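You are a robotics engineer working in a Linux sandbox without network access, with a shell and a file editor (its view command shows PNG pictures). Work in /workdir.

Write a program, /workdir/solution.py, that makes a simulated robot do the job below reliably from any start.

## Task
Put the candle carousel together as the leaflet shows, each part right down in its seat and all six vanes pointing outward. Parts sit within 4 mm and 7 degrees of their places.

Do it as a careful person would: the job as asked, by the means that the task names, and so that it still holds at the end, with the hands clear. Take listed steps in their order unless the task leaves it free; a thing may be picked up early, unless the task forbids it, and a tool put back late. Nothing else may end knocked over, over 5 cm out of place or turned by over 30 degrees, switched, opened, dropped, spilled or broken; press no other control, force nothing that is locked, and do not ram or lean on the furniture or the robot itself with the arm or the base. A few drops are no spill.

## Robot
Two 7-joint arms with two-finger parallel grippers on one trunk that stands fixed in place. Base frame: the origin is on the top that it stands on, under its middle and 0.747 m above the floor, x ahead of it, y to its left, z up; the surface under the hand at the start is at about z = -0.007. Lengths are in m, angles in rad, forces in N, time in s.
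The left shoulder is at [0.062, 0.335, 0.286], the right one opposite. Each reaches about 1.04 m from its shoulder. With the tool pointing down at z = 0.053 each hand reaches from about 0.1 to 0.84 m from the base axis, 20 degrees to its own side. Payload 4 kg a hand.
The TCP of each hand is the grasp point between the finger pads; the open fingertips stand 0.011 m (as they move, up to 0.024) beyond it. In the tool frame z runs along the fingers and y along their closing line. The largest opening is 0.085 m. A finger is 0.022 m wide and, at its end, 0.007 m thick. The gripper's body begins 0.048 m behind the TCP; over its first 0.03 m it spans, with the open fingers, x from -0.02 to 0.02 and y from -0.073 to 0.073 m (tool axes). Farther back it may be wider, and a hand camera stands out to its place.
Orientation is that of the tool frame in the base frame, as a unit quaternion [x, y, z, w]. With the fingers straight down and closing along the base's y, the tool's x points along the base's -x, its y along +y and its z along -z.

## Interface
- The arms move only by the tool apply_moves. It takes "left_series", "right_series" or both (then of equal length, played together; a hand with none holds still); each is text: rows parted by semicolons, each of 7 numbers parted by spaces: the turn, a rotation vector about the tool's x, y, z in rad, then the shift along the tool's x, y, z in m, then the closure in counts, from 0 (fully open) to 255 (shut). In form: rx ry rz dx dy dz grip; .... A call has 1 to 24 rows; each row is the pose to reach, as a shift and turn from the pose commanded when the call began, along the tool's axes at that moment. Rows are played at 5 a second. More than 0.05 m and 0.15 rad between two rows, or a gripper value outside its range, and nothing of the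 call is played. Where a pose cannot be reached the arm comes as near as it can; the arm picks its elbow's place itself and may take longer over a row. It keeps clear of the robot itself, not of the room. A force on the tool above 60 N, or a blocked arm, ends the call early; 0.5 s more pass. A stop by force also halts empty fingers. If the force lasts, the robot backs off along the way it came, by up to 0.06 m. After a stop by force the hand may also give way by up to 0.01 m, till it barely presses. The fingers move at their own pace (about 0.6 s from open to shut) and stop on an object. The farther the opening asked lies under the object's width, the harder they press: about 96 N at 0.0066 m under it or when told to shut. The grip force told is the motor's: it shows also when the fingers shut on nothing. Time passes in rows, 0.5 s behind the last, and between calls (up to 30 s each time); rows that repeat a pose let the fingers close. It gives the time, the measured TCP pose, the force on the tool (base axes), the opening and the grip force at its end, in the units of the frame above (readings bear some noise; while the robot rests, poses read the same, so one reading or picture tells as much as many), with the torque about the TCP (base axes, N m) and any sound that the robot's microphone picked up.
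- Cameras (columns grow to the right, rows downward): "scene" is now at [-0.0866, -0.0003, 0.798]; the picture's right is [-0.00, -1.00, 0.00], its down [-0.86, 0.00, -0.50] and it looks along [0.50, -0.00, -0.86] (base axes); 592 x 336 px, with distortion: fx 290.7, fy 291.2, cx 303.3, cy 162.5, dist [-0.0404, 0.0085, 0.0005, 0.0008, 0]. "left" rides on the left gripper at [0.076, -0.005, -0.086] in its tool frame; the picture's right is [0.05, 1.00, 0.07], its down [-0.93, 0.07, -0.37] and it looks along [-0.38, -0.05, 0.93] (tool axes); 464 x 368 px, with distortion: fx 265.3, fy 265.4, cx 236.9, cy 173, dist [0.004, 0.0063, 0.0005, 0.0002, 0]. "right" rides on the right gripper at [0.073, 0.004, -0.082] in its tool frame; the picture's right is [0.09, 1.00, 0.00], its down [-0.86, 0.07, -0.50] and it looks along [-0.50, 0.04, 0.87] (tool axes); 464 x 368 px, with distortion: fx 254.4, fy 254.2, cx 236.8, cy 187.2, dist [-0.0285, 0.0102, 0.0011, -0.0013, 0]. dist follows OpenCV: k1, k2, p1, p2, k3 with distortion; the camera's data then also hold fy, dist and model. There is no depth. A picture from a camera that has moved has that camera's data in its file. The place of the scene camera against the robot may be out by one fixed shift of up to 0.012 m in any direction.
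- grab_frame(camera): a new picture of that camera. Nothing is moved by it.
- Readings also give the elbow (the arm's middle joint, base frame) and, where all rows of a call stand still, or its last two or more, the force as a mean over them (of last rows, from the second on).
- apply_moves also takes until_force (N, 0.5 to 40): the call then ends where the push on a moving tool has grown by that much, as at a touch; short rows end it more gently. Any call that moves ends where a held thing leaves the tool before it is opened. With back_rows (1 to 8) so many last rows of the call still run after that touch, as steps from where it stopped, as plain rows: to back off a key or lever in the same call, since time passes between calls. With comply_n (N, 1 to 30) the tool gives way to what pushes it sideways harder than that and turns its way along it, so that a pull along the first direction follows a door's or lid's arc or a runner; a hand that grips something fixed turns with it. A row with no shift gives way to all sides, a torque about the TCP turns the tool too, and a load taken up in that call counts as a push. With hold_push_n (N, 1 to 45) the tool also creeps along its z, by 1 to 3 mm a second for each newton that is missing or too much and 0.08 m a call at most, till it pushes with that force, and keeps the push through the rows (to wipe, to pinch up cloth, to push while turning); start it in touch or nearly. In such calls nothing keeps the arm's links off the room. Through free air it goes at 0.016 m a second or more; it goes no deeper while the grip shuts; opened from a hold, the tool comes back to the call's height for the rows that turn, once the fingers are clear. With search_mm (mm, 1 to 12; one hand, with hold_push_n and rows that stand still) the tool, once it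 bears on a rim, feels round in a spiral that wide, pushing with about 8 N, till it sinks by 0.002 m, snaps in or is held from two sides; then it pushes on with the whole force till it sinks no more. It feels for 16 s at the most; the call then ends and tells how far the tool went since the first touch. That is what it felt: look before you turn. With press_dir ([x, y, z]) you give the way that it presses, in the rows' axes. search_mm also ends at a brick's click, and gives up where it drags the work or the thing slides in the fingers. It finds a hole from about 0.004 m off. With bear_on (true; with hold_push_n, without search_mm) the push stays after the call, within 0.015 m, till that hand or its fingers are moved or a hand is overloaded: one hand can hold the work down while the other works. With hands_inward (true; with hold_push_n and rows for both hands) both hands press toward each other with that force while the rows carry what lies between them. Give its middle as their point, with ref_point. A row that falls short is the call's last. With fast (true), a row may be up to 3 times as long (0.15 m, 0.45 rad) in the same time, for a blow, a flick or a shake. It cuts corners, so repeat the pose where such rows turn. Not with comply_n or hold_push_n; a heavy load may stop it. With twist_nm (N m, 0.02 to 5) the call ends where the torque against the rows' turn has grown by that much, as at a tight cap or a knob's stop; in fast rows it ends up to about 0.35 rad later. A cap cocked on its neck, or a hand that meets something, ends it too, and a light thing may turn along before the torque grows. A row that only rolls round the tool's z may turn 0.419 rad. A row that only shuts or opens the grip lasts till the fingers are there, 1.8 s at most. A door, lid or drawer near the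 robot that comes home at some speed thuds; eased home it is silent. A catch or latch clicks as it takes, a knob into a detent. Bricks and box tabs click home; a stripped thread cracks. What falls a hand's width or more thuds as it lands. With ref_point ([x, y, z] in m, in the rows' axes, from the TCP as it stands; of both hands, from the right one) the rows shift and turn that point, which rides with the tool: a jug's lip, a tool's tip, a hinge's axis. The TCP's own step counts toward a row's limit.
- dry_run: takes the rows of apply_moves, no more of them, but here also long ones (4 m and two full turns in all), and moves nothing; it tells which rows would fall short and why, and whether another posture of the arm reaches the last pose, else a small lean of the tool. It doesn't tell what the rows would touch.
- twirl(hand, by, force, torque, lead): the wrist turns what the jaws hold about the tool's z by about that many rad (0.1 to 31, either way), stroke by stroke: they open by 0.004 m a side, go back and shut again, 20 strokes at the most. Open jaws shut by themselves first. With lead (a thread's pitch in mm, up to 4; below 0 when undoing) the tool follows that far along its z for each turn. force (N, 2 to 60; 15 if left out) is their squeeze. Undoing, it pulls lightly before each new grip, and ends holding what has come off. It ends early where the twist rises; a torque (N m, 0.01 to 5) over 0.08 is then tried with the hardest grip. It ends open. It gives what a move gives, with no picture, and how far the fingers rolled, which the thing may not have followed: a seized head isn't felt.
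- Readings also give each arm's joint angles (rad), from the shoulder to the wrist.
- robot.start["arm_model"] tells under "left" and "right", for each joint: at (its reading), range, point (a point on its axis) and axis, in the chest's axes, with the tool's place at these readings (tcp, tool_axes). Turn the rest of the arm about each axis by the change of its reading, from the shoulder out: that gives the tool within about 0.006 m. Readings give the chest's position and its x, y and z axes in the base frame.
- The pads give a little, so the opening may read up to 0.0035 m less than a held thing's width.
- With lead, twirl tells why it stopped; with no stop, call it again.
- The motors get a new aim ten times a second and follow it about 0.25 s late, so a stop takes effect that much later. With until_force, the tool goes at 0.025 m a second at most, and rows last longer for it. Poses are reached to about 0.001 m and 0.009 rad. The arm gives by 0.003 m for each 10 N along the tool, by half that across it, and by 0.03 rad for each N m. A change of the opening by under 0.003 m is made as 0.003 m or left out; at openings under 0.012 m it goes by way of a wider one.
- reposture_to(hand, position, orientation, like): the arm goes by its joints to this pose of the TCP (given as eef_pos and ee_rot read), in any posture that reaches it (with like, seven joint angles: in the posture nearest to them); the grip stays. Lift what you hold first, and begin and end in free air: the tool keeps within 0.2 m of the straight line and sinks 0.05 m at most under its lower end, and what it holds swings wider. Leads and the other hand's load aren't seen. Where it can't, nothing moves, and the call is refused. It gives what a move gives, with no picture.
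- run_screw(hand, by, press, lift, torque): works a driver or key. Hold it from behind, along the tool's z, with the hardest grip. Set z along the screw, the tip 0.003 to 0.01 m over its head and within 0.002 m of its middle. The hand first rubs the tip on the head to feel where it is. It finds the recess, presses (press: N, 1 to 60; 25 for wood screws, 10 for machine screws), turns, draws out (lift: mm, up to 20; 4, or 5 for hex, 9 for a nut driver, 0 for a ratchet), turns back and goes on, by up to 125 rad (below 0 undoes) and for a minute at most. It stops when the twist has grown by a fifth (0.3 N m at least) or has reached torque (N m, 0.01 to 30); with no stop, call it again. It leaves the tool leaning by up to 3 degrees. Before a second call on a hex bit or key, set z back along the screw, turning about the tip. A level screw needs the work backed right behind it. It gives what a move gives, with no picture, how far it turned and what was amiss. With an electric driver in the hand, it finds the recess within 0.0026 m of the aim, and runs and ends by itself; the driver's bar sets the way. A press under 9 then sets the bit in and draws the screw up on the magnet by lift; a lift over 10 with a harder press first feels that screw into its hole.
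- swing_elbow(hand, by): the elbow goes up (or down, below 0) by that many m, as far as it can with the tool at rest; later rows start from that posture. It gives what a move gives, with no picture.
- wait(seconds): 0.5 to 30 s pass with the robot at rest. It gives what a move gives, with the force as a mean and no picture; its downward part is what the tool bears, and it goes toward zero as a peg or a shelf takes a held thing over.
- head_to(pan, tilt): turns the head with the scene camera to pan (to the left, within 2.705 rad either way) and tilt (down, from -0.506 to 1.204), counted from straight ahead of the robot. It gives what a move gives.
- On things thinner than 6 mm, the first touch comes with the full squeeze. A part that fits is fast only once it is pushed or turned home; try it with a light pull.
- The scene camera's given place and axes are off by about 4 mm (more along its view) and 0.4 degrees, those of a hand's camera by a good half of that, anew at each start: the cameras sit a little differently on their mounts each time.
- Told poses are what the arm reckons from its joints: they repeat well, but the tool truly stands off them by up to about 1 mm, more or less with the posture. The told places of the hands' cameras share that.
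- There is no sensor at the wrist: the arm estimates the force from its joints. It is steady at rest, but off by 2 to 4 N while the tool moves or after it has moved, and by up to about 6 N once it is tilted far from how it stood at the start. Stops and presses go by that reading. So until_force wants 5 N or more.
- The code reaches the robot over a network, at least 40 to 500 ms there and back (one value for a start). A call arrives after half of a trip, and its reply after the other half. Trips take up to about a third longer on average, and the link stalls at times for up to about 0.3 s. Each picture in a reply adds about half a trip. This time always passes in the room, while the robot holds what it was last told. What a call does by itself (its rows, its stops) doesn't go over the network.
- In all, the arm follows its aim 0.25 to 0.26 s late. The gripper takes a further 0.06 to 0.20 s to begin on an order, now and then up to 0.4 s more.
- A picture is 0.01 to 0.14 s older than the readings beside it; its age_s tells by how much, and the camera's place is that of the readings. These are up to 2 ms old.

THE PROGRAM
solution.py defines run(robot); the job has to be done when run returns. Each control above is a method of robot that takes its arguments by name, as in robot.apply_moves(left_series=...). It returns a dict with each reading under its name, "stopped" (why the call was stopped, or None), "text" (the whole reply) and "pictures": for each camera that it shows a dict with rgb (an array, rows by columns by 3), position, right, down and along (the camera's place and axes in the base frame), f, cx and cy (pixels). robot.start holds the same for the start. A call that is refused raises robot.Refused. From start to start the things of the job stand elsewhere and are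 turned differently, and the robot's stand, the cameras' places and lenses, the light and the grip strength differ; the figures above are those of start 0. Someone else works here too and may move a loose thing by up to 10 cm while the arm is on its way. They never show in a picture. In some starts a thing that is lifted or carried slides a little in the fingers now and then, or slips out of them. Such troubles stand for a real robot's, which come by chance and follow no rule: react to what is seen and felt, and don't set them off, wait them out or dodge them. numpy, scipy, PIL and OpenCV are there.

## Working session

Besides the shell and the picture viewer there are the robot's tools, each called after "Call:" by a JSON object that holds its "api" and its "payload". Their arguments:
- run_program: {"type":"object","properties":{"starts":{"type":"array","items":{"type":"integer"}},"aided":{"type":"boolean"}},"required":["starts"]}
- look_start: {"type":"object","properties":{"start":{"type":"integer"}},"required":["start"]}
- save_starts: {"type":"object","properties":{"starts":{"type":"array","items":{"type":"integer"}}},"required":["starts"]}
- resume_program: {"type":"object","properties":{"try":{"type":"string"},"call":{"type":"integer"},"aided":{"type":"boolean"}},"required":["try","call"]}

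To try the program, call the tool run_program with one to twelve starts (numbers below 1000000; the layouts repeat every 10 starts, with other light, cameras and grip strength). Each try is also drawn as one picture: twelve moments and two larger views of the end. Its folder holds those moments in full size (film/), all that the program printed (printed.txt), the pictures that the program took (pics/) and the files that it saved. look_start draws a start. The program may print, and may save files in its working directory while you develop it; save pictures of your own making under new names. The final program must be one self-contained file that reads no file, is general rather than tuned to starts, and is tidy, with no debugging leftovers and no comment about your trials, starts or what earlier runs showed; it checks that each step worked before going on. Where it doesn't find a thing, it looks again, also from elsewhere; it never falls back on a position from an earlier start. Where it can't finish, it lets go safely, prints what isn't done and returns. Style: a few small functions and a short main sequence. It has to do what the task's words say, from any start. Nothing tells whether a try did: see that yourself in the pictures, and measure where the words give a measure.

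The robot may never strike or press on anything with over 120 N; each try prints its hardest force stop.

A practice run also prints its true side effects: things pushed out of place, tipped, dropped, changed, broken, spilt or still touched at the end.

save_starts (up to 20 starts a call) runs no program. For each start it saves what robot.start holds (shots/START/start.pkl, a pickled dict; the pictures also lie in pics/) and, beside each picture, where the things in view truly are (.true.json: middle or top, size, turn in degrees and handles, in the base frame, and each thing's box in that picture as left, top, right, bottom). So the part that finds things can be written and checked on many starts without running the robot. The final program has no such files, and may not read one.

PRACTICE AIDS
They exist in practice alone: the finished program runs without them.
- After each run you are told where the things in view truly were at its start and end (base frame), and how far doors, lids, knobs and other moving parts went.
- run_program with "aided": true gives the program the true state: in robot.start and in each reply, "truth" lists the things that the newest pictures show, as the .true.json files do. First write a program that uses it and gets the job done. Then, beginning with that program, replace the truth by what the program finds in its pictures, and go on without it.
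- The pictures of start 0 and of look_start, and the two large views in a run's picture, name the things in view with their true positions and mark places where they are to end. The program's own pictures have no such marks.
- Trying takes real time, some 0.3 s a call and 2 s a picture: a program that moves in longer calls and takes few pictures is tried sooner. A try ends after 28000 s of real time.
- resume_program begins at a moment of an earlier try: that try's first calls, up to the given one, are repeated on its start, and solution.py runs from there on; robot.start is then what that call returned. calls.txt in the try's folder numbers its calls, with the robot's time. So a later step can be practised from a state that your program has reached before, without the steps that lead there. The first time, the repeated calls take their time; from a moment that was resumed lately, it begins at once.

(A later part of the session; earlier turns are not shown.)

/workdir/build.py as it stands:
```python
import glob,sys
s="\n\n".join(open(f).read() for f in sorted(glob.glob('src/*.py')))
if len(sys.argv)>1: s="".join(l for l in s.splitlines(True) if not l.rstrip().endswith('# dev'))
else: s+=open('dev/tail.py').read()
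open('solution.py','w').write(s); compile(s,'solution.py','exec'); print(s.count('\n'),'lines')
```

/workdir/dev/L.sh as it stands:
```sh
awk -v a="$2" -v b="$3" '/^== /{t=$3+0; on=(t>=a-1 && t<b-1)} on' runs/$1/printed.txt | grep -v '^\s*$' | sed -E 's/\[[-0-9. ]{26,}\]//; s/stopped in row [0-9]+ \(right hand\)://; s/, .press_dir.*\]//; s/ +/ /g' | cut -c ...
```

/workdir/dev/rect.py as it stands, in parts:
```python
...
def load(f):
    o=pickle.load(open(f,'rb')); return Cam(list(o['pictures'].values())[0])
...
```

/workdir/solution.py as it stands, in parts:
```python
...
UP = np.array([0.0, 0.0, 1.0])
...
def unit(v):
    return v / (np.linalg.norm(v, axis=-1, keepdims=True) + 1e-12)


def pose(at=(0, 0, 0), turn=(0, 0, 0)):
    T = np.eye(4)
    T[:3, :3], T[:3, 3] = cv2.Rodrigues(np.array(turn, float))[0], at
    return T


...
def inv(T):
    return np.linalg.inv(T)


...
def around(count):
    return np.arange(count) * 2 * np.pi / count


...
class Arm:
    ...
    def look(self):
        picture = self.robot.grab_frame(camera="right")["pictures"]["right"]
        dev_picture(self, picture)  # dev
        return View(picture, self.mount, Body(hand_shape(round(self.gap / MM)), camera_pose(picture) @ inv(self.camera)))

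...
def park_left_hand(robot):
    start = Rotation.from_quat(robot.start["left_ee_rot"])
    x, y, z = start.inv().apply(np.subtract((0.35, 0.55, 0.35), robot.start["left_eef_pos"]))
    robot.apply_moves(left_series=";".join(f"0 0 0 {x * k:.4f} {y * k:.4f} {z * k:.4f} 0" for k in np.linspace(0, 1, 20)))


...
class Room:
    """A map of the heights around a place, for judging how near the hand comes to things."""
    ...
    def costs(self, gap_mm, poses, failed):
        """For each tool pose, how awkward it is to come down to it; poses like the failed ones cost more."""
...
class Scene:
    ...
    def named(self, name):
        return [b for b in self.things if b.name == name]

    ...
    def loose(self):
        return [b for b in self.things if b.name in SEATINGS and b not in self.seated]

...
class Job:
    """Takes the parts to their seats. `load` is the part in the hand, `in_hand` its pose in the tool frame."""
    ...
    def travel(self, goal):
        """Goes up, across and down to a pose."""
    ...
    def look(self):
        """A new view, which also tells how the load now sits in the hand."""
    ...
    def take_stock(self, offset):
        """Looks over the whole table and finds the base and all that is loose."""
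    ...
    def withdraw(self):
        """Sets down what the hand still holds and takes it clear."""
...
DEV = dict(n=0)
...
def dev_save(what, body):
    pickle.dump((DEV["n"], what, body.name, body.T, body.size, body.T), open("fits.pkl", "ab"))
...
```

```bash
cd /workdir && cat dev/err.py; bash dev/L.sh 017_start115 389 563 170 | grep -v "mv .*gap 8[45]" | head -150
```

```text
# errors along the camera's level view direction (and up) against truth
exec(open('dev/d.py').read())
names=sys.argv[1].split(',')
for d in sorted(sum([glob.glob(f'runs/{p}*/') for p in sys.argv[2:]],[])):
    run=d[5:-1]; cur=None; k=0
    for n,what,name,T,size,before in runfits(run):
        if what=='approach':
            if name in names and (name!=cur or k>2): k=0; print('\n'+run[-4:],name[:4],end=' ')
            cur=name
        if cur not in names or what=='seated': continue
        k+=1
        if k>9 or what=='in hand' and k<8: continue
        o=pickle.load(open(d+'p%03d.pkl'%n,'rb')); b=Body(SHAPES[name],T,size,name); c=b.world((b.shape.corners.min(0)+b.shape.corners.max(0))/2)
        ts=[np.array(t['centre']) for t in o['truth'] if NAMES.get(t['name'])==name]
        if not ts: print(what[:2],'?',end=' '); continue
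        e=min((c-t for t in ts),key=np.linalg.norm)/MM; u=unit(np.cross(UP,o['T'][:3,1]))
        if what=='gripped': print('cam%.0f'%np.degrees(np.arccos(-o['picture']['along'][2])),end=' ')
        print(f'{what[:2] if what!="carrier" else name[:2].upper()} {e@u:.1f},{e@np.cross(UP,u):.1f},{e[2]:.1f}',end=' |')
== post 389.4
 plan [0. 0.]
 p61 approach post q 0.37 0.67 [-0.2 -0. 0.3] [-0. -0. 0.1]
 mv t=395 [288. 35. 168.] e [ 0.1 -0.2 -0.4] [0.1 0.1 0.1] F [0.0, 0.1, 0.4] gap 33.6 
 p62 approach post q 0.37 0.69 [0.2 0.3 0.9] [ 0. -0. -0.8]
 mv t=400 [288. 35. 90.] e [-0.1 -0.5 -0.2] [0.1 0.1 0.1] F [0.0, 0.6, 0.0] gap 33.6 {'until_force': 6} 
 mv t=400 [288. 35. 90.] e [-0.1 -0.5 -0.3] [0.1 0.1 0.1] F [-0.1, 0.7, 0.0] gap 17.9 
 gap 0.0179 0.0174 Hold(point=(0, 0, 90), width=17, reach=18, slack=16, yaw=0, roll=0)
 p63 gripped post q 0.00 0.00 [ 0.6 -0. -0.1] [0.1 0.1 0.1]
 mv t=402 [288. 36. 115.] e [ 0.1 -0.2 0.1] [0.1 0.1 0.1] F [0.0, -0.4, -1.8] gap 17.9 
 mv t=404 [288. 35. 300.] e [ 0.2 -0.7 0.2] [ 0.1 0.1 -0. ] F [-0.1, -0.5, -1.4] gap 17.9 
 mv t=405 [ 303. -104. 300.] e [-0.1 -0.1 -0.3] [-0. -0. 0.1] F [0.5, -1.0, -1.4] gap 17.9 swing 
 p64 in hand post q 0.75 0.80 SLIDE [ 0.8 1.8 -0.6]
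 p64 carrier base q 0.57 0.57 [0.3 0.6 0.1] [-0. 0. 0.1]
 mv t=409 [ 303. -103. 152.] e [ 0. 0.1 -0.4] [-0.1 0.3 0.2] F [-0.7, -0.2, -0.5] gap 17.9 
 p65 in hand post q 0.63 0.73 SLIDE [ 0. 1.4 -0.2]
 p65 carrier base q 0.55 0.55 [-0.2 -0.6 0.1] [0. 0. 0.]
 mv t=412 [ 302. -104. 127.] e [-0.8 -0.1 -0.3] [0.2 0.1 0.2] F [-1.5, 0.0, -0.9] gap 17.9 {'until_force': 7} 
 p66 in hand post q 0.62 0.70 SLIDE [0. 1.4 0. ]
 p66 carrier base q 0.54 0.54 [ 0.3 0.1 -0.1] [-0. -0. -0.]
 mv t=413 [ 303. -104. 127.] e [-0.4 -0.2 -0.1] [-0.2 0.1 0.1] F [-0.5, -0.1, -0.9] gap 17.9 {'until_force': 7} 
 mv t=414 [ 303. -104. 123.] e [-0.2 -0.5 22.2] [-0.2 0.1 0.1] F [0.0, 0.2, -0.5] gap 17.9 {'until_force': 7} the force on the tool changed by as much as was asked; the c
 PUSH post 0 [-0.4 -0.8 15.2]
 mv t=415 [ 304. -102. 126.] e [ 0.4 1. -0.4] [-0.2 0.1 0.1] F [0.8, -0.8, -2.1] gap 17.9 
 mv t=416 [ 304. -102. 122.] e [ 0.7 1.3 21.7] [-0. 0.1 0.1] F [-0.3, 0.2, -0.8] gap 17.9 {'until_force': 7} the force on the tool changed by as much as was asked; the co
 PUSH post 1 [ 1.3 2.2 14.7]
 mv t=417 [ 302. -105. 126.] e [-0.8 -0.6 0. ] [ 0.4 0. -0.3] F [0.7, 0.2, -1.3] gap 17.9 
 mv t=418 [ 302. -105. 122.] e [-0.8 -0.5 21.8] [ 0.3 -0. -0.3] F [-0.2, 0.5, 0.1] gap 17.9 {'until_force': 7} the force on the tool changed by as much as was asked; the 
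 PUSH post 2 [-1.3 -1. 14.8]
 mv t=419 [ 305. -102. 126.] e [ 0.5 -0.5 0.3] [-0.2 -0.1 0.2] F [-1.1, 0.1, -1.0] gap 17.9 
 mv t=420 [ 305. -102. 122.] e [ 0.5 0.2 21.4] [-0.1 -0.1 0.2] F [0.0, -0.2, 0.8] gap 17.9 {'until_force': 7} the force on the tool changed by as much as was asked; the c
 PUSH post 3 [ 2. 2.2 14.4]
 mv t=421 [ 302. -103. 126.] e [-0.3 -0.6 -0.3] [-0.2 -0.1 -0.3] F [0.1, 0.1, 0.1] gap 17.9 
 mv t=422 [ 303. -103. 122.] e [ 0.1 0. 21.5] [-0.1 -0. -0.3] F [-1.1, -1.2, -0.1] gap 17.9 {'until_force': 7} the force on the tool changed by as much as was asked; the 
 PUSH post 4 [-0.5 0.7 14.5]
 mv t=423 [ 303. -105. 126.] e [-0.9 -0.8 -0.1] [-0.1 -0.1 0.4] F [-1.1, -0.8, -1.6] gap 17.9 
 mv t=424 [ 304. -104. 122.] e [-0.6 -0.3 21.3] [-0.2 -0.1 0.4] F [-0.9, 0.3, -0.9] gap 17.9 {'until_force': 7} the force on the tool changed by as much as was asked; the
 PUSH post 5 [ 0.6 -0.9 14.3]
 mv t=425 [ 302. -106. 126.] e [ 0.3 -0.7 0.2] [ 0.3 -0.1 -0.3] F [0.1, -0.4, -2.5] gap 17.9 
 mv t=426 [ 302. -106. 122.] e [ 0.1 -0.6 21.2] [ 0.3 -0. -0.3] F [0.0, -1.4, -1.1] gap 17.9 {'until_force': 7} the force on the tool changed by as much as was asked; the
 PUSH post 6 [-1. -2.1 14.2]
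 mv t=427 [ 302. -103. 126.] e [ 0.3 0.7 -0.1] [-0.1 -0.1 0.4] F [1.1, 0.5, -0.9] gap 17.9 
 mv t=428 [ 302. -103. 122.] e [ 0.1 0.3 20.9] [-0.1 -0.1 0.2] F [-0.6, -0.6, -0.5] gap 17.9 {'until_force': 7} the force on the tool changed by as much as was asked; the
 PUSH post 7 [-1.1 0.2 13.9]
 mv t=429 [ 304. -105. 125.] e [ 0.2 0.1 -0.5] [ 0.1 0.4 -0.2] F [-1.2, -0.8, -0.6] gap 17.9 
 mv t=431 [ 304. -104. 121.] e [ 0.3 0.9 20.4] [-0. 0.3 -0.2] F [0.9, 0.2, -1.0] gap 17.9 {'until_force': 7} the force on the tool changed by as much as was asked; the co
 PUSH post 8 [ 0.4 -0.5 13.4]
 mv t=432 [ 303. -102. 127.] e [ 0. -0.1 0.7] [-0. -0.2 0.4] F [0.0, -0.2, -1.1] gap 17.9 
 mv t=433 [ 303. -102. 121.] e [-0.2 -0.4 20.3] [-0. -0.2 0.2] F [0.4, 0.0, 0.1] gap 17.9 {'until_force': 7} the force on the tool changed by as much as was asked; the co
 PUSH post 9 [ 0. 1.8 13.3]
 mv t=434 [ 305. -103. 126.] e [ 0.1 -0.1 -0.2] [ 0. 0.2 -0.1] F [0.1, -0.4, -1.1] gap 17.9 
 mv t=435 [ 305. -103. 121.] e [ 0.2 -0.1 20. ] [ 0.1 0. -0.1] F [-0.5, -0.1, -0.4] gap 17.9 {'until_force': 7} the force on the tool changed by as much as was asked; the
 PUSH post 10 [ 2.3 1. 13. ]
 mv t=436 [ 305. -102. 123.] e [-0.5 -0.1 -0.4] [ 0.1 0. -0.1] F [-0.2, 0.6, -1.6] gap 17.9 
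 mv t=437 [ 306. -102. 121.] e [-0.1 0.2 19.9] [ 0.1 0.1 -0.1] F [-1.1, 0.9, -1.9] gap 17.9 {'until_force': 7} the force on the tool changed by as much as was asked; the 
 PUSH post 1 [ 0.3 1.4 12.9]
 mv t=438 [ 304. -104. 124.] e [-0.2 -0.4 0.4] [ 0.1 0. -0.1] F [-0.8, 0.6, -2.2] gap 17.9 
 mv t=439 [ 305. -104. 121.] e [ 0.2 0.3 20. ] [-0. 0.1 -0.1] F [-0.8, 0.4, 0.1] gap 17.9 {'until_force': 7} the force on the tool changed by as much as was asked; the co
 PUSH post 2 [-0.6 -0.7 13. ]
 mv t=440 [ 305. -102. 123.] e [-1.1 -1. -0.3] [-0. 0.1 -0.1] F [0.5, -0.5, -1.2] gap 17.9 
 mv t=441 [ 306. -102. 120.] e [ 0.1 -0.7 19.4] [0.1 0. 0. ] F [-1.1, -0.5, -1.8] gap 17.9 {'until_force': 7} the force on the tool changed by as much as was asked; the c
 PUSH post 3 [ 1.3 1.6 12.4]
 mv t=442 [ 304. -102. 124.] e [-0.6 -0.2 0.1] [ 0. 0.2 -0.1] F [-0.9, -1.6, -2.1] gap 17.9 
 mv t=443 [ 304. -102. 120.] e [-0.3 -0. 19.4] [-0. 0.1 -0.1] F [-1.1, -0.4, -0.8] gap 17.9 {'until_force': 7} the force on the tool changed by as much as was asked; the 
 PUSH post 4 [-1.1 0.8 12.4]
 mv t=444 [ 306. -103. 124.] e [-0. -0.2 0.6] [ 0.1 0.1 -0.1] F [-1.4, -1.2, -0.6] gap 17.9 
 mv t=445 [ 307. -104. 119.] e [ 0.4 -0.6 18.7] [ 0.1 0. -0.1] F [-0.2, -0.2, -1.0] gap 17.9 {'until_force': 7} the force on the tool changed by as much as was asked; the
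 PUSH post 5 [ 1.4 -0.5 11.7]
 mv t=446 [ 303. -104. 124.] e [-0.7 0.8 0.3] [ 0.1 0. -0.1] F [-1.0, -0.3, -2.0] gap 17.9 
 mv t=448 [ 304. -104. 105.] e [-0.1 0.9 4.4] [-0.1 -0.1 0.2] F [0.1, 0.2, -0.9] gap 17.9 {'until_force': 7} the force on the tool changed by as much as was asked; the co
 PUSH post 6 [-1.2 -1.3 -2.6]
 mv t=449 [ 304. -104. 105.] e [ 0. -0. 0.] [-0. -0. -0.] F [0.0, 0.1, -0.9] gap 33.6 
 mv t=450 [ 303. -105. 135.] e [-0.9 -0.8 -0.2] [ 0.2 -0. 0. ] F [0.3, -0.4, -1.7] gap 33.6 
 mv t=451 [ 304. -105. 227.] e [ 0. -0.8 -0. ] [-0. -0. -0.] F [-0.2, -1.1, -2.0] gap 33.6 
 p67 seated post q 0.10 0.10 [-1. -0.2 0.1] [ 0. 0. -0.2]
 p68 seated post q 0.08 0.08 [ 1.8 0.3 -0. ] [0. 0. 0.3]
 p69 seated post q 0.08 0.04 [ 9.2 -8.5 -0. ] [ 0. -0. -7.8]
 p70 seated post q 0.13 0.13 [-0.2 -0. 0. ] [ 0. -0. -0.4]
post: it did not stay in its seat
== post 471.0
 p77 carrier base q 0.50 0.50 [ 0.4 0.5 -0.1] [-0. 0. 0.]
found leaflet [ 476. -472. -8.][0.69 0.13]0
found vane [ 486. -434. 8.][0.81 0.63]27 [ 723. -212. 7.][0.79 0.61]27 [ 556. -298. 15.][0.71 0.55]3 [ 521. -340. 15.][0.68 0.54]3 [ 591. -255. 16.][0.67 0.54]3 [ 626. -2
found rack [ 559. -293. -8.][0.65 0.31]0
found beam [433. -10. -8.][0.83 0.7 ]0
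found hub [ 599. -116. -9.][0.79 0.69]0
found post [208. 71. -10.][0.64 0.45]0 [ 655. -153. -1.][0.45 0.19]91
 plan [ 0. 40.]
 p78 approach post q 0.36 0.64 [-0.9 -0.6 0.3] [0. 0. 1.]
 mv t=512 [207. 70. 167.] e [-0. 0. -0.5] [-0. -0. 0.2] F [-0.9, -0.2, -0.3] gap 33.6 
 p79 approach post q 0.40 0.66 [0.4 0.9 1.4] [ 0. -0. 1.1]
 mv t=516 [207. 71. 89.] e [ 0.1 -0.5 -0.6] [-0. -0. 0.2] F [-1.2, -0.8, 0.4] gap 33.6 {'until_force': 6} 
 mv t=517 [207. 71. 89.] e [ 0.1 -0.5 -0.5] [-0. -0. 0.2] F [-1.2, -0.8, 0.5] gap 17.9 
 gap 0.0179 0.0174 Hold(point=(0, 0, 90), width=17, reach=18, slack=16, yaw=0, roll=0)
 p80 gripped post q 0.00 0.00 [ 0.5 0. -0.1] [0. 0. 0.]
 mv t=519 [207. 71. 115.] e [0. 0.1 0.4] [-0. -0. 0.2] F [0.6, -0.7, -1.7] gap 17.9 
 mv t=521 [208. 72. 299.] e [ 0.2 0.6 -0.9] [-0.2 0. 0.2] F [0.5, -1.5, -1.6] gap 17.9 
 mv t=523 [ 304. -104. 299.] e [ 0.3 -0.5 -0.6] [0.2 0.1 0. ] F [-1.2, 0.1, -2.3] gap 17.9 swing 
 p81 in hand post q 0.86 0.86
 p81 carrier base q 0.50 0.50 [-0.4 -0. 0.1] [ 0. -0. -0.]
 mv t=528 [ 303. -103. 150.] e [0.3 0.6 0.6] [ 0.1 -0.3 0. ] F [-1.1, -0.9, -1.1] gap 17.9 
 p82 in hand post q 0.73 0.73
 p82 carrier base q 0.50 0.50 [-0. -0.5 -0.1] [ 0. 0. -0.]
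 mv t=530 [ 303. -103. 140.] e [ 0.3 0.4 14. ] [-0.1 -0.1 0.1] F [-1.6, 0.5, 0.5] gap 17.9 {'until_force': 7} the force on the tool changed by as much as was asked; the c
 p83 in hand post q 0.58 0.58
 p83 carrier base q 0.49 0.49 [-0. 0.1 -0.1] [ 0. -0. -0.]
 mv t=532 [ 304. -103. 140.] e [ 0.6 1.1 14.1] [-0. -0.2 0.1] F [-0.7, -0.9, 0.2] gap 17.9 {'until_force': 7} the force on the tool changed by as much as was asked; the c
 mv t=533 [ 304. -103. 140.] e [ 0.6 0.3 40.6] [-0.1 -0.1 0.1] F [-1.8, -1.8, 0.0] gap 17.9 {'until_force': 7} the force on the tool changed by as much as was asked; the 
 PUSH post 0 [ 0.7 0.2 33.6]
 mv t=534 [ 303. -102. 142.] e [-0.7 0.6 -0.3] [ 0.1 -0.3 0.1] F [-0.4, -1.9, -1.6] gap 17.9 
 mv t=535 [ 303. -103. 139.] e [-0.7 -0.1 40.2] [-0.1 -0.2 0.1] F [-1.2, -1.3, 1.8] gap 17.9 {'until_force': 7} the force on the tool changed by as much as was asked; the
 PUSH post 1 [ 0.3 0.8 33.2]
 mv t=536 [ 303. -105. 142.] e [ 0.5 -0.1 -0.3] [ 0.1 0.3 -0.4] F [-1.0, 0.3, 0.2] gap 17.9 
 mv t=537 [ 303. -105. 139.] e [ 0.7 -0.2 40.2] [-0. 0.4 -0.4] F [-1.1, 0.0, 0.3] gap 17.9 {'until_force': 7} the force on the tool changed by as much as was asked; the c
 PUSH post 2 [-0.6 -1.3 33.2]
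 mv t=538 [ 304. -101. 142.] e [-0.6 0.8 -0.4] [-0.1 -0.1 0.2] F [-0.9, -0.1, -0.4] gap 17.9 
 mv t=539 [ 304. -101. 138.] e [-0.3 1. 39.6] [-0.1 -0.2 0.2] F [-0.8, 0.8, 0.1] gap 17.9 {'until_force': 7} the force on the tool changed by as much as was asked; the co
 PUSH post 3 [ 1.3 2.9 32.6]
 mv t=540 [ 302. -103. 143.] e [-0.2 -0.5 0.2] [0.5 0.1 0.2] F [-0.2, 0.1, -1.0] gap 17.9 
 mv t=541 [ 302. -104. 139.] e [-0. -0.8 39.9] [0.4 0.2 0.1] F [0.6, 0.1, -0.2] gap 17.9 {'until_force': 7} the force on the tool changed by as much as was asked; the com
 PUSH post 4 [-1. 0.8 32.9]
 mv t=542 [ 304. -104. 142.] e [ 0.2 -0.2 -0.1] [-0.1 -0.2 0.1] F [-1.0, -0.6, -1.3] gap 17.9 
 mv t=544 [ 304. -104. 119.] e [ 0.1 0.1 20.4] [-0.2 -0.1 0.1] F [-1.5, -0.7, -1.0] gap 17.9 {'until_force': 7} the force on the tool changed by as much as was asked; the
 PUSH post 5 [ 1.3 -0.3 13.4]
 mv t=545 [ 304. -103. 122.] e [-0.3 0.3 -0.1] [-0.2 -0.1 0.2] F [-0.7, -1.1, -1.2] gap 17.9 
 mv t=546 [ 305. -103. 119.] e [ 0.2 0.1 19.8] [-0.2 -0.1 0.1] F [0.6, -0.7, 0.2] gap 17.9 {'until_force': 7} the force on the tool changed by as much as was asked; the c
 PUSH post 1 [ 1.1 0.9 12.8]
 mv t=547 [ 303. -105. 123.] e [-0.1 0.1 0.8] [ 0. 0.3 -0.4] F [-1.8, -0.7, -1.6] gap 17.9 
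 mv t=548 [ 303. -105. 119.] e [-0.2 0.1 19.9] [-0.1 0.3 -0.4] F [-0.9, 0.0, 0.3] gap 17.9 {'until_force': 7} the force on the tool changed by as much as was asked; the c
 PUSH post 2 [-1.3 -1.1 12.9]
 mv t=549 [ 305. -102. 123.] e [-0. 0. 0.7] [ 0.4 -0.2 0.2] F [-1.9, -1.1, -2.0] gap 17.9 
 mv t=550 [ 305. -102. 118.] e [-0.1 0. 19.5] [ 0.4 -0.2 0.1] F [-0.5, 0.5, -1.9] gap 17.9 {'until_force': 7} the force on the tool changed by as much as was asked; the c
 PUSH post 3 [ 1.5 2.7 12.5]
 mv t=551 [ 304. -103. 123.] e [0.6 0.1 0.6] [-0.2 -0.1 0.1] F [0.8, -1.0, -2.6] gap 17.9 
 mv t=552 [ 304. -103. 118.] e [ 0.1 -0.2 19.4] [-0.2 -0.1 0.1] F [0.2, -0.7, -1.3] gap 17.9 {'until_force': 7} the force on the tool changed by as much as was asked; the
 PUSH post 4 [-0.3 0.4 12.4]
 mv t=553 [ 305. -104. 123.] e [-0.1 0.2 0.4] [-0. -0.2 0.1] F [0.2, -0.6, -2.1] gap 17.9 
 mv t=554 [ 305. -104. 118.] e [-0.1 0. 19.2] [-0.2 -0.1 0.1] F [0.2, -0.2, -0.7] gap 17.9 {'until_force': 7} the force on the tool changed by as much as was asked; the c
 PUSH post 5 [ 1.2 -0.4 12.2]
 mv t=555 [ 303. -106. 123.] e [-0.1 0.3 0.5] [ 0. 0.3 -0.4] F [1.0, -0.6, -1.5] gap 17.9 
 mv t=557 [ 303. -106. 104.] e [ 0.5 -0.2 4.8] [ 0.4 0.3 -0.3] F [-0.6, 0.0, -0.9] gap 17.9 {'until_force': 7} the force on the tool changed by as much as was asked; the 
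 PUSH post 6 [-1.4 -1.6 -2.2]
 mv t=558 [ 303. -106. 104.] e [ 0. 0. -0.1] [ 0. -0. -0.] F [-0.6, 0.0, -0.7] gap 33.6 
 mv t=559 [ 303. -107. 134.] e [-0.6 -0.2 0.5] [ 0.1 -0.1 -0. ] F [-0.6, -0.8, -1.9] gap 33.6 
 mv t=561 [ 302. -106. 227.] e [-1.3 0.8 0.2] [ 0.1 -0.1 -0. ] F [-0.6, 0.0, -2.4] gap 33.6 
 p84 seated post q 0.20 0.20 [ 1.5 0.4 -0. ] [0. 0. 0.1]
```

```bash
cd /workdir && python dev/err.py post 017_start115 017_start114 017_start100 017_start102 | head -80
```

```text
t100 post ap -0.4,-1.5,-1.7 |ap 0.0,-1.7,-0.7 |cam24 gr 1.3,-1.1,-0.5 |BA 0.4,-1.9,-2.0 |BA -0.1,-1.6,-2.4 |in 0.7,-1.3,-0.3 |BA -0.3,-1.3,-2.0 |
t100 post ap -0.1,-1.7,-1.6 |ap 0.2,-1.6,-0.8 |cam24 gr -0.1,-1.1,-0.4 |BA 1.7,-1.2,-1.7 |BA 1.1,-0.7,-1.4 |in 1.0,-1.2,0.2 |BA 1.4,-0.6,-1.1 |
t102 post ap -0.2,0.2,1.3 |ap 0.1,0.2,2.4 |cam31 gr 1.4,-0.3,2.5 |BA -0.4,1.0,-0.5 |BA -0.8,0.8,-0.6 |in 1.4,0.2,3.2 |BA -1.0,0.4,-0.2 |
t102 post ap 0.4,0.7,0.6 |ap 0.8,0.5,1.4 |cam31 gr 0.5,-0.5,1.6 |BA -1.1,0.4,-0.1 |BA -1.3,0.1,0.2 |in 1.2,-0.0,1.4 |BA -1.1,0.3,0.3 |
t114 post ap 0.5,0.8,0.4 |ap 0.6,0.7,1.5 |cam24 gr 1.5,0.8,1.6 |BA 0.2,1.4,0.5 |BA 0.5,1.0,0.3 |in 1.4,0.9,1.8 |BA 0.1,1.2,-0.1 |
t114 post ap 0.8,0.5,0.4 |ap 1.0,0.4,1.4 |cam23 gr 1.6,0.7,1.8 |BA -1.0,1.6,0.2 |BA -0.6,1.2,0.3 |in 1.6,0.6,1.7 |BA -0.6,1.1,0.1 |
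t114 post ap 0.7,1.0,0.1 |ap 0.4,1.1,1.2 |cam24 gr 1.3,0.9,1.6 |BA 0.8,-1.0,0.6 |BA 0.3,-0.8,-0.2 |in 1.8,-0.4,0.4 |BA -0.0,-0.8,-0.1 |
t115 post ap 0.4,0.2,-0.4 |ap 0.8,0.2,0.5 |cam25 gr 1.4,0.2,0.6 |BA 0.4,-0.2,-0.8 |BA -0.3,-0.4,-0.7 |in 2.1,0.5,1.6 |BA -0.0,-0.6,-0.9 |
t115 post ap -0.5,-0.2,-1.5 |ap 0.5,-0.2,-0.1 |cam25 gr 0.9,-0.5,-0.1 |BA 0.4,-0.3,-0.8 |BA -0.1,-0.6,-0.9 |in 1.6,0.2,0.5 |BA -0.0,-0.5,-1.0 |
```

```bash
cd /workdir && cat dev/show.py dev/tr.py dev/d.py; python - <<'E'
import pickle
for n in (62,63,64,65,66,67):
    o=pickle.load(open('runs/017_start115/p%03d.pkl'%n,'rb'))
    for t in o['truth']:
        if 'post' in t['name'] or 'base' in t['name']: print(n,t)
E
```

```text
# usage: show.py RUN cols k cropw,croph|0 n n n
exec(open('dev/d.py').read())
run,cols,k,crop=sys.argv[1:5]; F=runfits(run); ims=[]
for n in map(int,sys.argv[5:]):
    v=runview(run,n); bs={}
    for f in F:
        if f[0]==n: bs[f[2]]=Body(SHAPES[f[2]],f[3],f[4],f[2])
    bs=list(bs.values())
    c=None if crop=='0' else tuple(map(int,crop.split(',')))
    if c and len(c)==4:
        im=overlay(v,bs,float(k)); K=float(k); im=im[int(c[1]*K):int(c[3]*K),int(c[0]*K):int(c[2]*K)]
    else: im=overlay(v,bs,float(k),c if bs else None)
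    im=np.ascontiguousarray(im); cv2.putText(im,str(n),(3,16),0,.6,(255,255,0),2); ims.append(im)
grid(ims,int(cols),'v/s.png')
import sys,pickle,glob
d=glob.glob(f'runs/{sys.argv[1]}*/')[0]
for n in sys.argv[3:]:
    o=pickle.load(open(d+'p%03d.pkl'%int(n),'rb'))
    print(n,(o['T'][:3,3]*1000).round(1),[(t['name'][-6:],t['centre'],t['yaw'],t['foot_top_z']) for t in o['truth'] or [] if any(t['name'].endswith(k) for k in sys.argv[2].split(','))])
import glob,pickle,time,sys,os
exec(open('dev/shapefit.py').read())
for f in sorted(glob.glob('src/*.py')): exec(compile(open(f).read(),f,'exec'))
NAMES={'carousel base':'base','turntable':'turntable','toy fir':'fir','toy snowman':'snowman','turned post':'post','cross beam':'beam','small candle':'candle','vane hub':'hub','vane':'vane'}
def loadview(f,mount,gap,M):
    pic=list(pickle.load(open(f,'rb'))['pictures'].values())[0]
    v=View(pic,mount,None); v.hand=Body(hand_shape(round(gap/MM)),v.stated@inv(M)); v.name=f; return v
def data(st):
    D=f'runs/006_start{st}/'; M=mountof2(st); mount=np.eye(4); o=pickle.load(open(D+'start.pkl','rb'))
    get=lambda n:[loadview(f,mount,0.085,M) for f in sorted(glob.glob(D+n+'*.pkl'))]
    bodies=[Body(SHAPES[NAMES[t['name']]],yawed(np.radians(t['yaw']),[*t['centre'][:2],t['foot_top_z'][0]]),1.0,NAMES[t['name']]) for t in o['truth'] if t['name'] in NAMES and t['name']!='vane']
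    return get,mount,bodies,o['truth']
@functools.lru_cache(None)
def camof(run):
    o=pickle.load(open(glob.glob(f'runs/{run}*/')[0]+'p001.pkl','rb')); return o['camera'] if 'camera' in o else inv(o['T'])@View(o['picture'],np.eye(4),None).stated
def runview(run,n,mount=None):
    o=pickle.load(open(glob.glob(f'runs/{run}*/')[0]+'p%03d.pkl'%n,'rb'))
    v=View(o['picture'],o['mount'] if mount is None else mount,Body(hand_shape(round(o['gap']/MM)),o['T'])); v.hand.T=v.stated@inv(camof(run)); v.tool=o['T']; v.gap=o['gap']; v.name=str(n); return v
def runfits(run):
    f=open(glob.glob(f'runs/{run}*/')[0]+'fits.pkl','rb'); out=[]
    while 1:
        try: out.append(pickle.load(f))
        except EOFError: return out
def surveys(pattern):
    """(run, picture numbers, mount, size, table, truth) of each saved survey"""
    out=[]
    for d in sorted(glob.glob(f'runs/{pattern}*/')):
        if os.path.exists(d+'surveys.pkl'): out+=pickle.load(open(d+'surveys.pkl','rb')); continue
        P=[pickle.load(open(f,'rb')) for f in sorted(glob.glob(d+'p[0-9]*.pkl'))]; res=[]
        hi=[abs(p['picture']['position'][2]-.48)<.003 for p in P]; k=0
        while k<len(P):
            if all(hi[k:k+7]) and k+7<=len(P):
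                truth={(t['name'],*t['centre']):t for p in P[k:k+7] for t in p.get('truth') or []}
                res.append((d[5:-1],list(range(k+1,k+8)),P[-1]['mount'],list(truth.values()))); k+=7
            else: k+=1
        pickle.dump(res,open(d+'surveys.pkl','wb')); out+=res
    return out
def truebodies(truth):
    s=[t['size'][2] for t in truth if t['name']=='turntable'][0]/.1523
    return s,[Body(SHAPES[NAMES[t['name']]],yawed(np.radians(t['yaw']),[*t['centre'][:2],t['foot_top_z'][0]]),s,NAMES[t['name']]) for t in truth if t['name'] in NAMES and t['name']!='vane']
62 {'name': 'carousel base', 'centre': [0.339, -0.17, 0.013], 'size': [0.209, 0.183, 0.042], 'yaw': 118.0, 'tilt': 0, 'foot_top_z': [-0.008, 0.034]}
62 {'name': 'turned post', 'centre': [0.288, 0.035, 0.058], 'size': [0.02, 0.02, 0.131], 'yaw': 159.0, 'tilt': 0, 'foot_top_z': [-0.008, 0.123]}
62 {'name': 'turned post', 'centre': [0.207, 0.071, 0.058], 'size': [0.02, 0.02, 0.131], 'yaw': 160.0, 'tilt': 0, 'foot_top_z': [-0.008, 0.123]}
63 {'name': 'carousel base', 'centre': [0.339, -0.17, 0.013], 'size': [0.209, 0.183, 0.042], 'yaw': 118.0, 'tilt': 0, 'foot_top_z': [-0.008, 0.034]}
63 {'name': 'turned post', 'centre': [0.288, 0.035, 0.058], 'size': [0.02, 0.02, 0.131], 'yaw': 159.0, 'tilt': 0, 'foot_top_z': [-0.008, 0.123]}
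63 {'name': 'turned post', 'centre': [0.207, 0.071, 0.058], 'size': [0.02, 0.02, 0.131], 'yaw': 160.0, 'tilt': 0, 'foot_top_z': [-0.008, 0.123]}
64 {'name': 'carousel base', 'centre': [0.339, -0.17, 0.013], 'size': [0.209, 0.183, 0.042], 'yaw': 118.0, 'tilt': 0, 'foot_top_z': [-0.008, 0.034]}
64 {'name': 'turned post', 'centre': [0.302, -0.105, 0.266], 'size': [0.02, 0.02, 0.131], 'yaw': 158.0, 'tilt': 1, 'foot_top_z': [0.2, 0.332]}
64 {'name': 'turned post', 'centre': [0.207, 0.071, 0.058], 'size': [0.02, 0.02, 0.131], 'yaw': 160.0, 'tilt': 0, 'foot_top_z': [-0.008, 0.123]}
65 {'name': 'carousel base', 'centre': [0.339, -0.17, 0.013], 'size': [0.209, 0.183, 0.042], 'yaw': 118.0, 'tilt': 0, 'foot_top_z': [-0.008, 0.034]}
65 {'name': 'turned post', 'centre': [0.303, -0.103, 0.117], 'size': [0.02, 0.02, 0.131], 'yaw': 158.0, 'tilt': 0, 'foot_top_z': [0.051, 0.183]}
65 {'name': 'turned post', 'centre': [0.207, 0.071, 0.058], 'size': [0.02, 0.02, 0.131], 'yaw': 160.0, 'tilt': 0, 'foot_top_z': [-0.008, 0.123]}
66 {'name': 'carousel base', 'centre': [0.339, -0.17, 0.013], 'size': [0.209, 0.183, 0.042], 'yaw': 118.0, 'tilt': 0, 'foot_top_z': [-0.008, 0.034]}
66 {'name': 'turned post', 'centre': [0.302, -0.105, 0.093], 'size': [0.02, 0.02, 0.131], 'yaw': 158.0, 'tilt': 0, 'foot_top_z': [0.028, 0.159]}
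66 {'name': 'turned post', 'centre': [0.207, 0.071, 0.058], 'size': [0.02, 0.02, 0.131], 'yaw': 160.0, 'tilt': 0, 'foot_top_z': [-0.008, 0.123]}
67 {'name': 'carousel base', 'centre': [0.339, -0.17, 0.013], 'size': [0.209, 0.183, 0.042], 'yaw': 118.0, 'tilt': 0, 'foot_top_z': [-0.008, 0.034]}
67 {'name': 'turned post', 'centre': [0.331, -0.071, 0.019], 'size': [0.02, 0.02, 0.131], 'yaw': 141.0, 'tilt': 112, 'foot_top_z': [-0.017, 0.056]}
67 {'name': 'turned post', 'centre': [0.207, 0.071, 0.058], 'size': [0.02, 0.02, 0.131], 'yaw': 160.0, 'tilt': 0, 'foot_top_z': [-0.008, 0.123]}
```

```bash
cd /workdir && export OMP_NUM_THREADS=1 OPENBLAS_NUM_THREADS=1; python dev/show.py 017_start115 3 3 150,90,330,330 62 63 64 65 66 83
```

```text
(no output)
```

View /workdir/v/s.png

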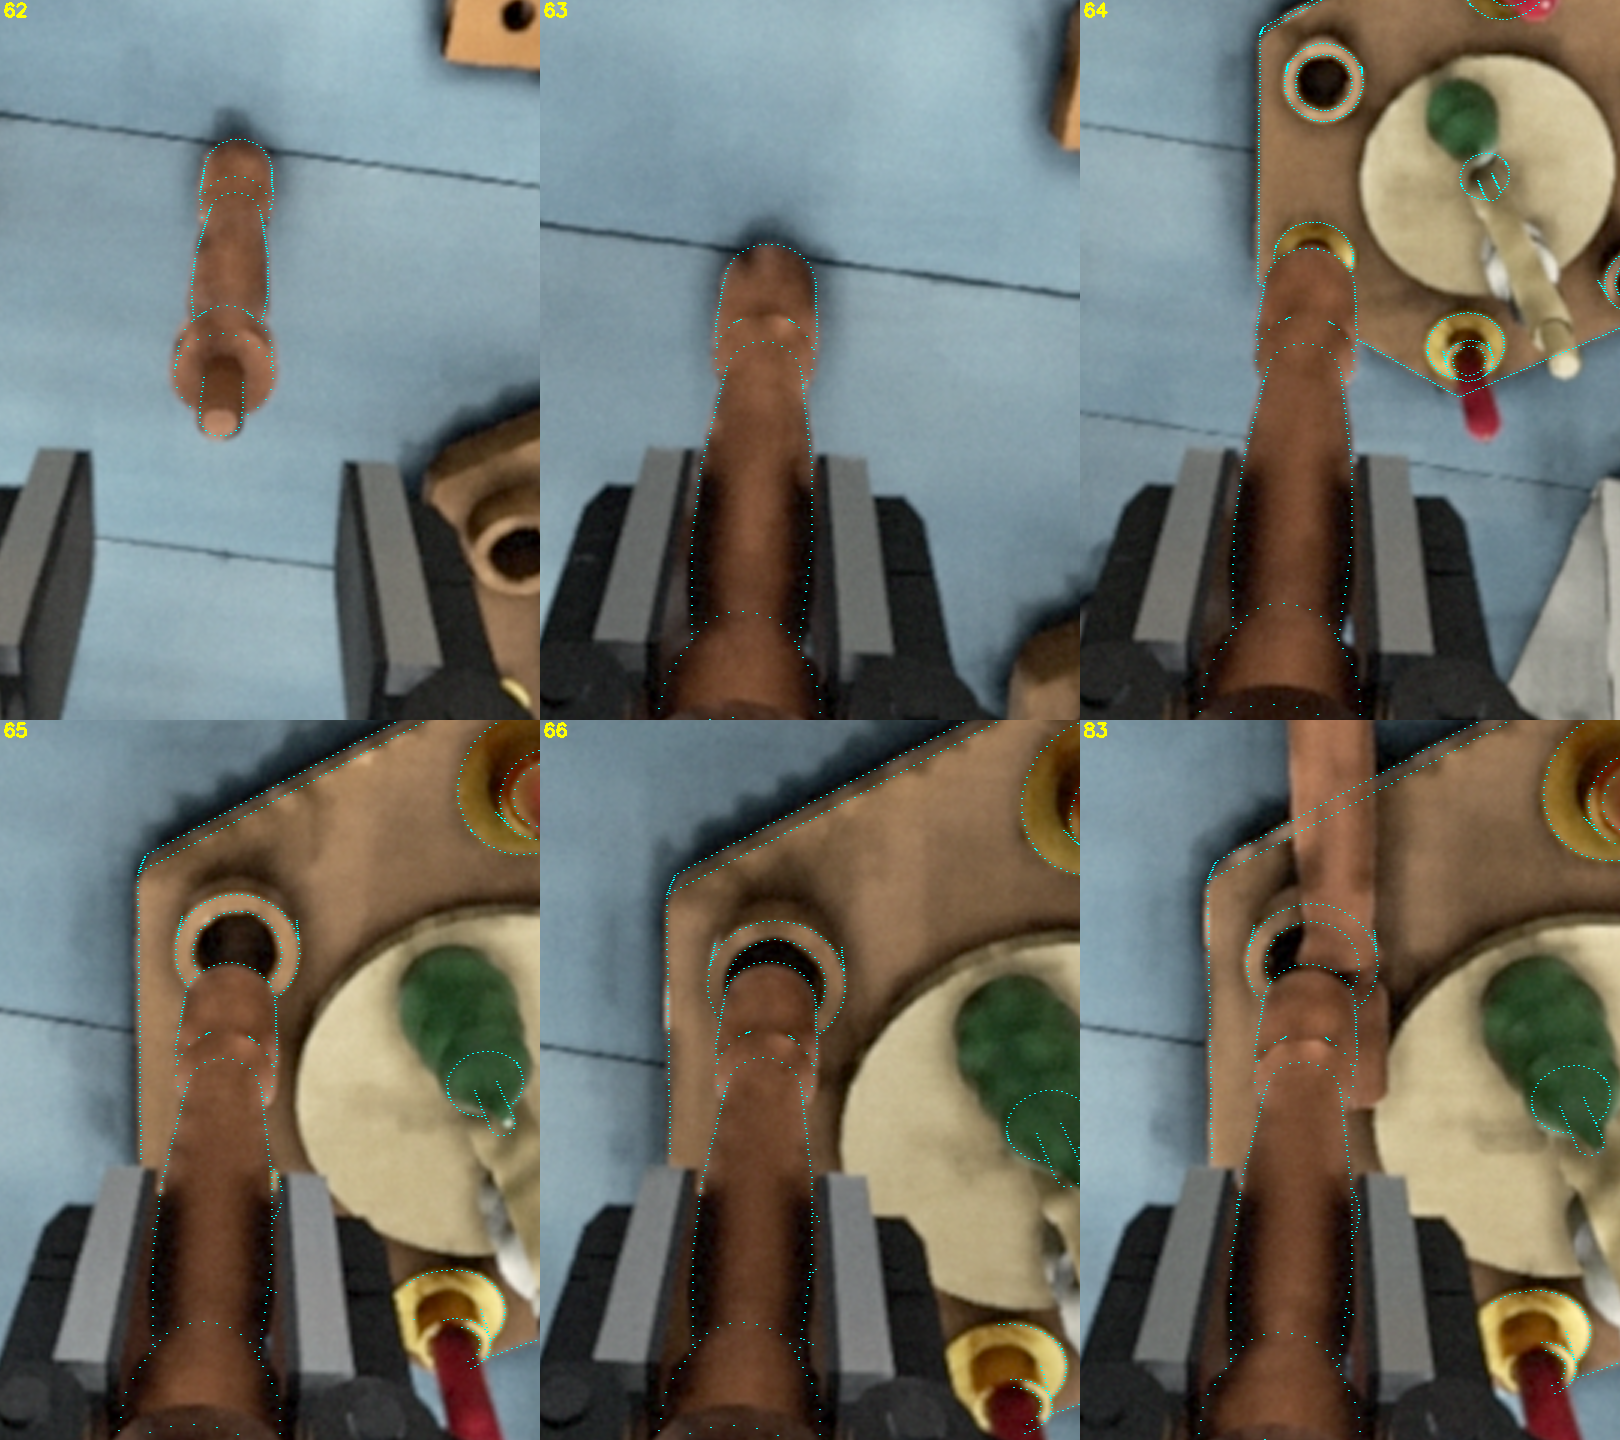

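```bash
cd /workdir && cat dev/shapefit.py | head -80; python build.py && cat >> solution.py <<'E'

def _run(robot):
    park_left_hand(robot)
    job = Job(robot); job.take_stock((0, 0)); arm, scene = job.arm, job.scene
    for part in scene.loose():
        if part.name not in ("post", "candle", "fir", "snowman", "turntable"): continue
        if part.name == "candle" and part not in scene.named("candle")[:2]: continue
        room = Room(part.at, scene.things, scene.table)
        for dist, h, th in {"post": ((0.15, 0.075, 0.06), (0.085, 0.055, 0.035)), "turntable": ((0.16, 0.075, 0.06),)}.get(part.name, ((0.085, 0.055, 0.04),)):
            P = []
            for a in around(36):
                eye = part.at + [dist * np.cos(a), dist * np.sin(a), h]
                along = unit(part.at + UP * th - eye); right = unit(np.cross(UP, along))
                c = pose(eye); c[:3, :3] = np.c_[right, np.cross(along, right), along]
                P.append(c @ inv(arm.camera))
            P = np.array(P); cost = room.costs(85, P, [])
            print("VIEW", part.name, dist, cost.min(), DEV["n"] + 1)
            if cost.min() < 12:
                try:
                    job.travel(P[cost.argmin()]); job.look(); dev_save("side", part)
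                except Trouble as t: print(t)
    job.withdraw()
E
```

```text
import pickle,glob,json
from scipy.spatial import cKDTree
exec(open('src/10_geom.py').read()); exec(open('src/30_vision.py').read())
np.set_printoptions(precision=2,suppress=True,linewidth=200)
def hand_shape(gap):
    g=gap/MM/2; tip=24-13*(gap/0.085)**2
    pad=box((-12.5,12.5),(g-.5,g+9),(tip-40,tip+1.5)); link=np.vstack([box((-10,10),(g+5,g+16),(tip-4,)),box((-21,21),(g+3,g+35),(tip-40,)),box((-21,21),(3,73),(-60,))])
    return Shape([s*[1,m,1] for s in (pad,link) for m in (1,-1)]+[box((-22,22),(-73,73),(-80,-46))])
def loadview(f,mount,gap,M):
    pic=list(pickle.load(open(f,'rb'))['pictures'].values())[0]
    v=View(pic,mount,None); v.hand=Body(hand_shape(gap),v.stated@inv(M)); v.name=f; return v
def mountof(st,side):
    o=pickle.load(open(f'shots/{st}/start.pkl','rb')); v=View(o['pictures'][side],np.eye(4),None)
    return inv(pose(o[side+'_eef_pos'],Rotation.from_quat(o[side+'_ee_rot']).as_rotvec()))@v.stated
def shapefit(items,views,mount,camfree=True,off=0.4*MM,its=(8,6,4,3,3,2,2,2),shape_from=2,others=()):
    # items: list of (maker, params, freekeys, [(Body, sigma6)])
    bodies=[b for it in items for b,_ in it[3]]; V=len(views); offs=np.zeros((V,3)); st0=[v.stated.copy() for v in views]; cam=np.zeros(7); f0=[v.focal.copy() for v in views]
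    for n,reach in enumerate(its):
        sig=[*([3*MM]*3+[0.005]*3+[0.003] if camfree else [1e-8]*7),*[off]*(3*V)]; cur=[*cam,*offs.ravel()]; idx=[]
        for mk,P,keys,bs in items:
            k0=len(sig); sig+=[1.0 if n>=shape_from else 1e-6]*len(keys); b0=len(sig)
            for b,s in bs: sig+=list(np.array(s)+1e-8)
            idx.append((k0,b0))
        N=len(sig); cur=np.r_[cur,np.zeros(N-len(cur))]; H=np.diag(1/np.array(sig)**2); g=-H@cur; rs=[]
        for (mk,P,keys,bs),(k0,b0) in zip(items,idx):
            sh=mk(**P); alt=[mk(**{**P,k:P[k]+0.01}).marks for k in keys]; trees=[cKDTree(a) for a in alt]
            for j,(b,s) in enumerate(bs):
                b.shape=sh
                for vi,v in enumerate(views):
                    pts,nrm,gain=v.outline(b,bodies+list(others))
                    if len(pts)<5: continue
                    r,w=v.nearest_edges(v.project(pts),nrm,reach); G=np.einsum('nkj,nj->nk',gain,nrm); w=w/(1+(r/(reach/4))**2)**2
                    J=np.zeros((len(r),N)); R=v.T[:3,:3]; J[:,:3]=-G@R; J[:,3:6]=-np.cross(pts-v.eye,G)@R; J[:,6]=((v.project(pts)-v.centre)*nrm).sum(1); J[:,7+3*vi:10+3*vi]=-G
                    loc=b.local(pts)
                    for k,(a,t) in enumerate(zip(alt,trees)):
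                        dd,ii=t.query(loc); J[:,k0+k]=(((a[ii]-loc)@b.T[:3,:3].T)*G).sum(1)/0.01*(dd<.2*MM)
                    J[:,b0+6*j:b0+6*j+3]=G; J[:,b0+6*j+3:b0+6*j+6]=np.cross(pts-b.at,G)
                    H+=J.T@(J*w[:,None]); g+=J.T@(w*r); rs.append(np.abs(r))
        d=np.linalg.solve(H,g); C=np.sqrt(np.diag(inv(H))); cam+=d[:7]; mount[:]=mount@pose(d[:3],d[3:6]); offs+=d[7:7+3*V].reshape(V,3)
        for v,s,o,f in zip(views,st0,offs,f0): v.stated=pose(o)@s; v.focal=f*(1+cam[6])
        for (mk,P,keys,bs),(k0,b0) in zip(items,idx):
            for k,key in enumerate(keys): P[key]+=np.clip(d[k0+k],-1.5,1.5)
            for j,(b,s) in enumerate(bs):
                e=d[b0+6*j:b0+6*j+6]; b.T=pose(b.at+e[:3],e[3:])@pose(-b.at)@b.T; b.shape=mk(**P)
    print('median res',np.median(np.concatenate(rs)),'mount',mount[:3,3]/MM,turn_of(mount)*1000,'f',cam[6]); print('offs rms',np.sqrt((offs**2).mean(0))/MM,np.abs(offs).max(0)/MM)
    for (mk,P,keys,bs),(k0,b0) in zip(items,idx):
        print(mk.__name__,', '.join(f'{k}={P[k]:.2f}' for k in P))
        for b,_ in bs: print('   ',b.at/MM,np.degrees(Rotation.from_matrix(b.T[:3,:3]).as_euler('ZYX')))
def overlay(v,bodies,k=3,crop=None):
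    im=cv2.resize((255*(v.rgb/255)**.75).astype('u1'),None,fx=k,fy=k,interpolation=cv2.INTER_CUBIC); al=[]
    for b in bodies:
        uv=(v.project(v.outline(b,bodies)[0])+.5)*k-.5; al.append(uv)
        for u in uv.round().astype(int): im[u[1],u[0]]=(0,255,255); im[u[1],u[0]+1]=(0,255,255)
    if crop:
        c=np.vstack(al[:1]); c=((c.min(0)+c.max(0))/2).astype(int) if len(c) else np.array(im.shape[1::-1])//2; c=np.clip(c,np.array(crop)//2,np.array(im.shape[1::-1])-np.array(crop)//2)
        im=im[c[1]-crop[1]//2:c[1]+crop[1]//2,c[0]-crop[0]//2:c[0]+crop[0]//2]
    return im
def grid(ims,cols,out):
    h=max(i.shape[0] for i in ims); w=max(i.shape[1] for i in ims); im=np.zeros((h*-(-len(ims)//cols),w*cols,3),'u1')
    for k,i in enumerate(ims): im[k//cols*h:k//cols*h+i.shape[0],k%cols*w:k%cols*w+i.shape[1]]=i
    cv2.imwrite(out,im[...,::-1])
FLAT=[.02,.02,0,0,0,.3]; FLATZ=[.02,.02,.02,0,0,.3]
def base(R,h,sr,so,si,sh,cr,co,ci,ch,dr,dh,wr,wh,pr,ph):
    hexa=lathe((0,R),(h,R),sides=6); S=[hexa]; rims=[]
    for k,a in enumerate(around(6)):
        if k%3==0: w=dict(x=sr*np.cos(a),y=sr*np.sin(a)); S.append(lathe((h-2,so),(sh,so),**w)); rims.append(ring(si,sh,**w))
        else: w=dict(x=cr*np.cos(a),y=cr*np.sin(a)); S+=[lathe((h-2,co),(ch,co),**w),lathe((h-2,dr),(dh,dr),**w)]; rims.append(ring(ci,ch,**w))
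    S+=[lathe((h-2,wr),(wh,wr)),lathe((h-2,pr),(ph-1,pr),(ph,pr-1),sides=12)]
    return Shape(S,rims)
def hub(R,h,cr,hr,w):
    sq=np.array([[hr-w,-w,h],[hr+w,-w,h],[hr+w,w,h],[hr-w,w,h]])
    return Shape([lathe((0,R),(h,R),sides=6,phase=np.pi/6)],[ring(cr,h,sides=16)]+[moved(yawed(a),sq) for a in around(6)])
def beam(L,w,h,cr,er,ex):
    return Shape([box((-L,L),(-w,w),(0,h))],[ring(cr,h),ring(er,h,ex,sides=16),ring(er,h,-ex,sides=16)])
def vane(x0,x1,bw,bh,pw,pl,xa,wa,xb,wb,xc,wc,th,zb,tw):
    blade=np.array([[x,s*w,t*th] for x,w in((xa,wa),(xb,wb),(xc,wc)) for s in(1,-1) for t in(1,-1)])
    return Shape([box((x0,x1),(-bw,bw),(0,bh)),np.vstack([box((-pw,pw),(-pw,pw),(1.2-pl,2)),box((1-pw,pw-1),(1-pw,pw-1),(-pl,))]),moved(pose((0,0,zb),(np.radians(tw),0,0)),blade)])
def rack(x0,x1,L,h,pitch,so,sh):
    ys=(np.arange(6)-2.5)*pitch
    return Shape([box((x0,x1),(-L,L),(0,h))]+[box((-so,so),(y-so,y+so),(h-2,sh)) for y in ys])
1232 lines
```

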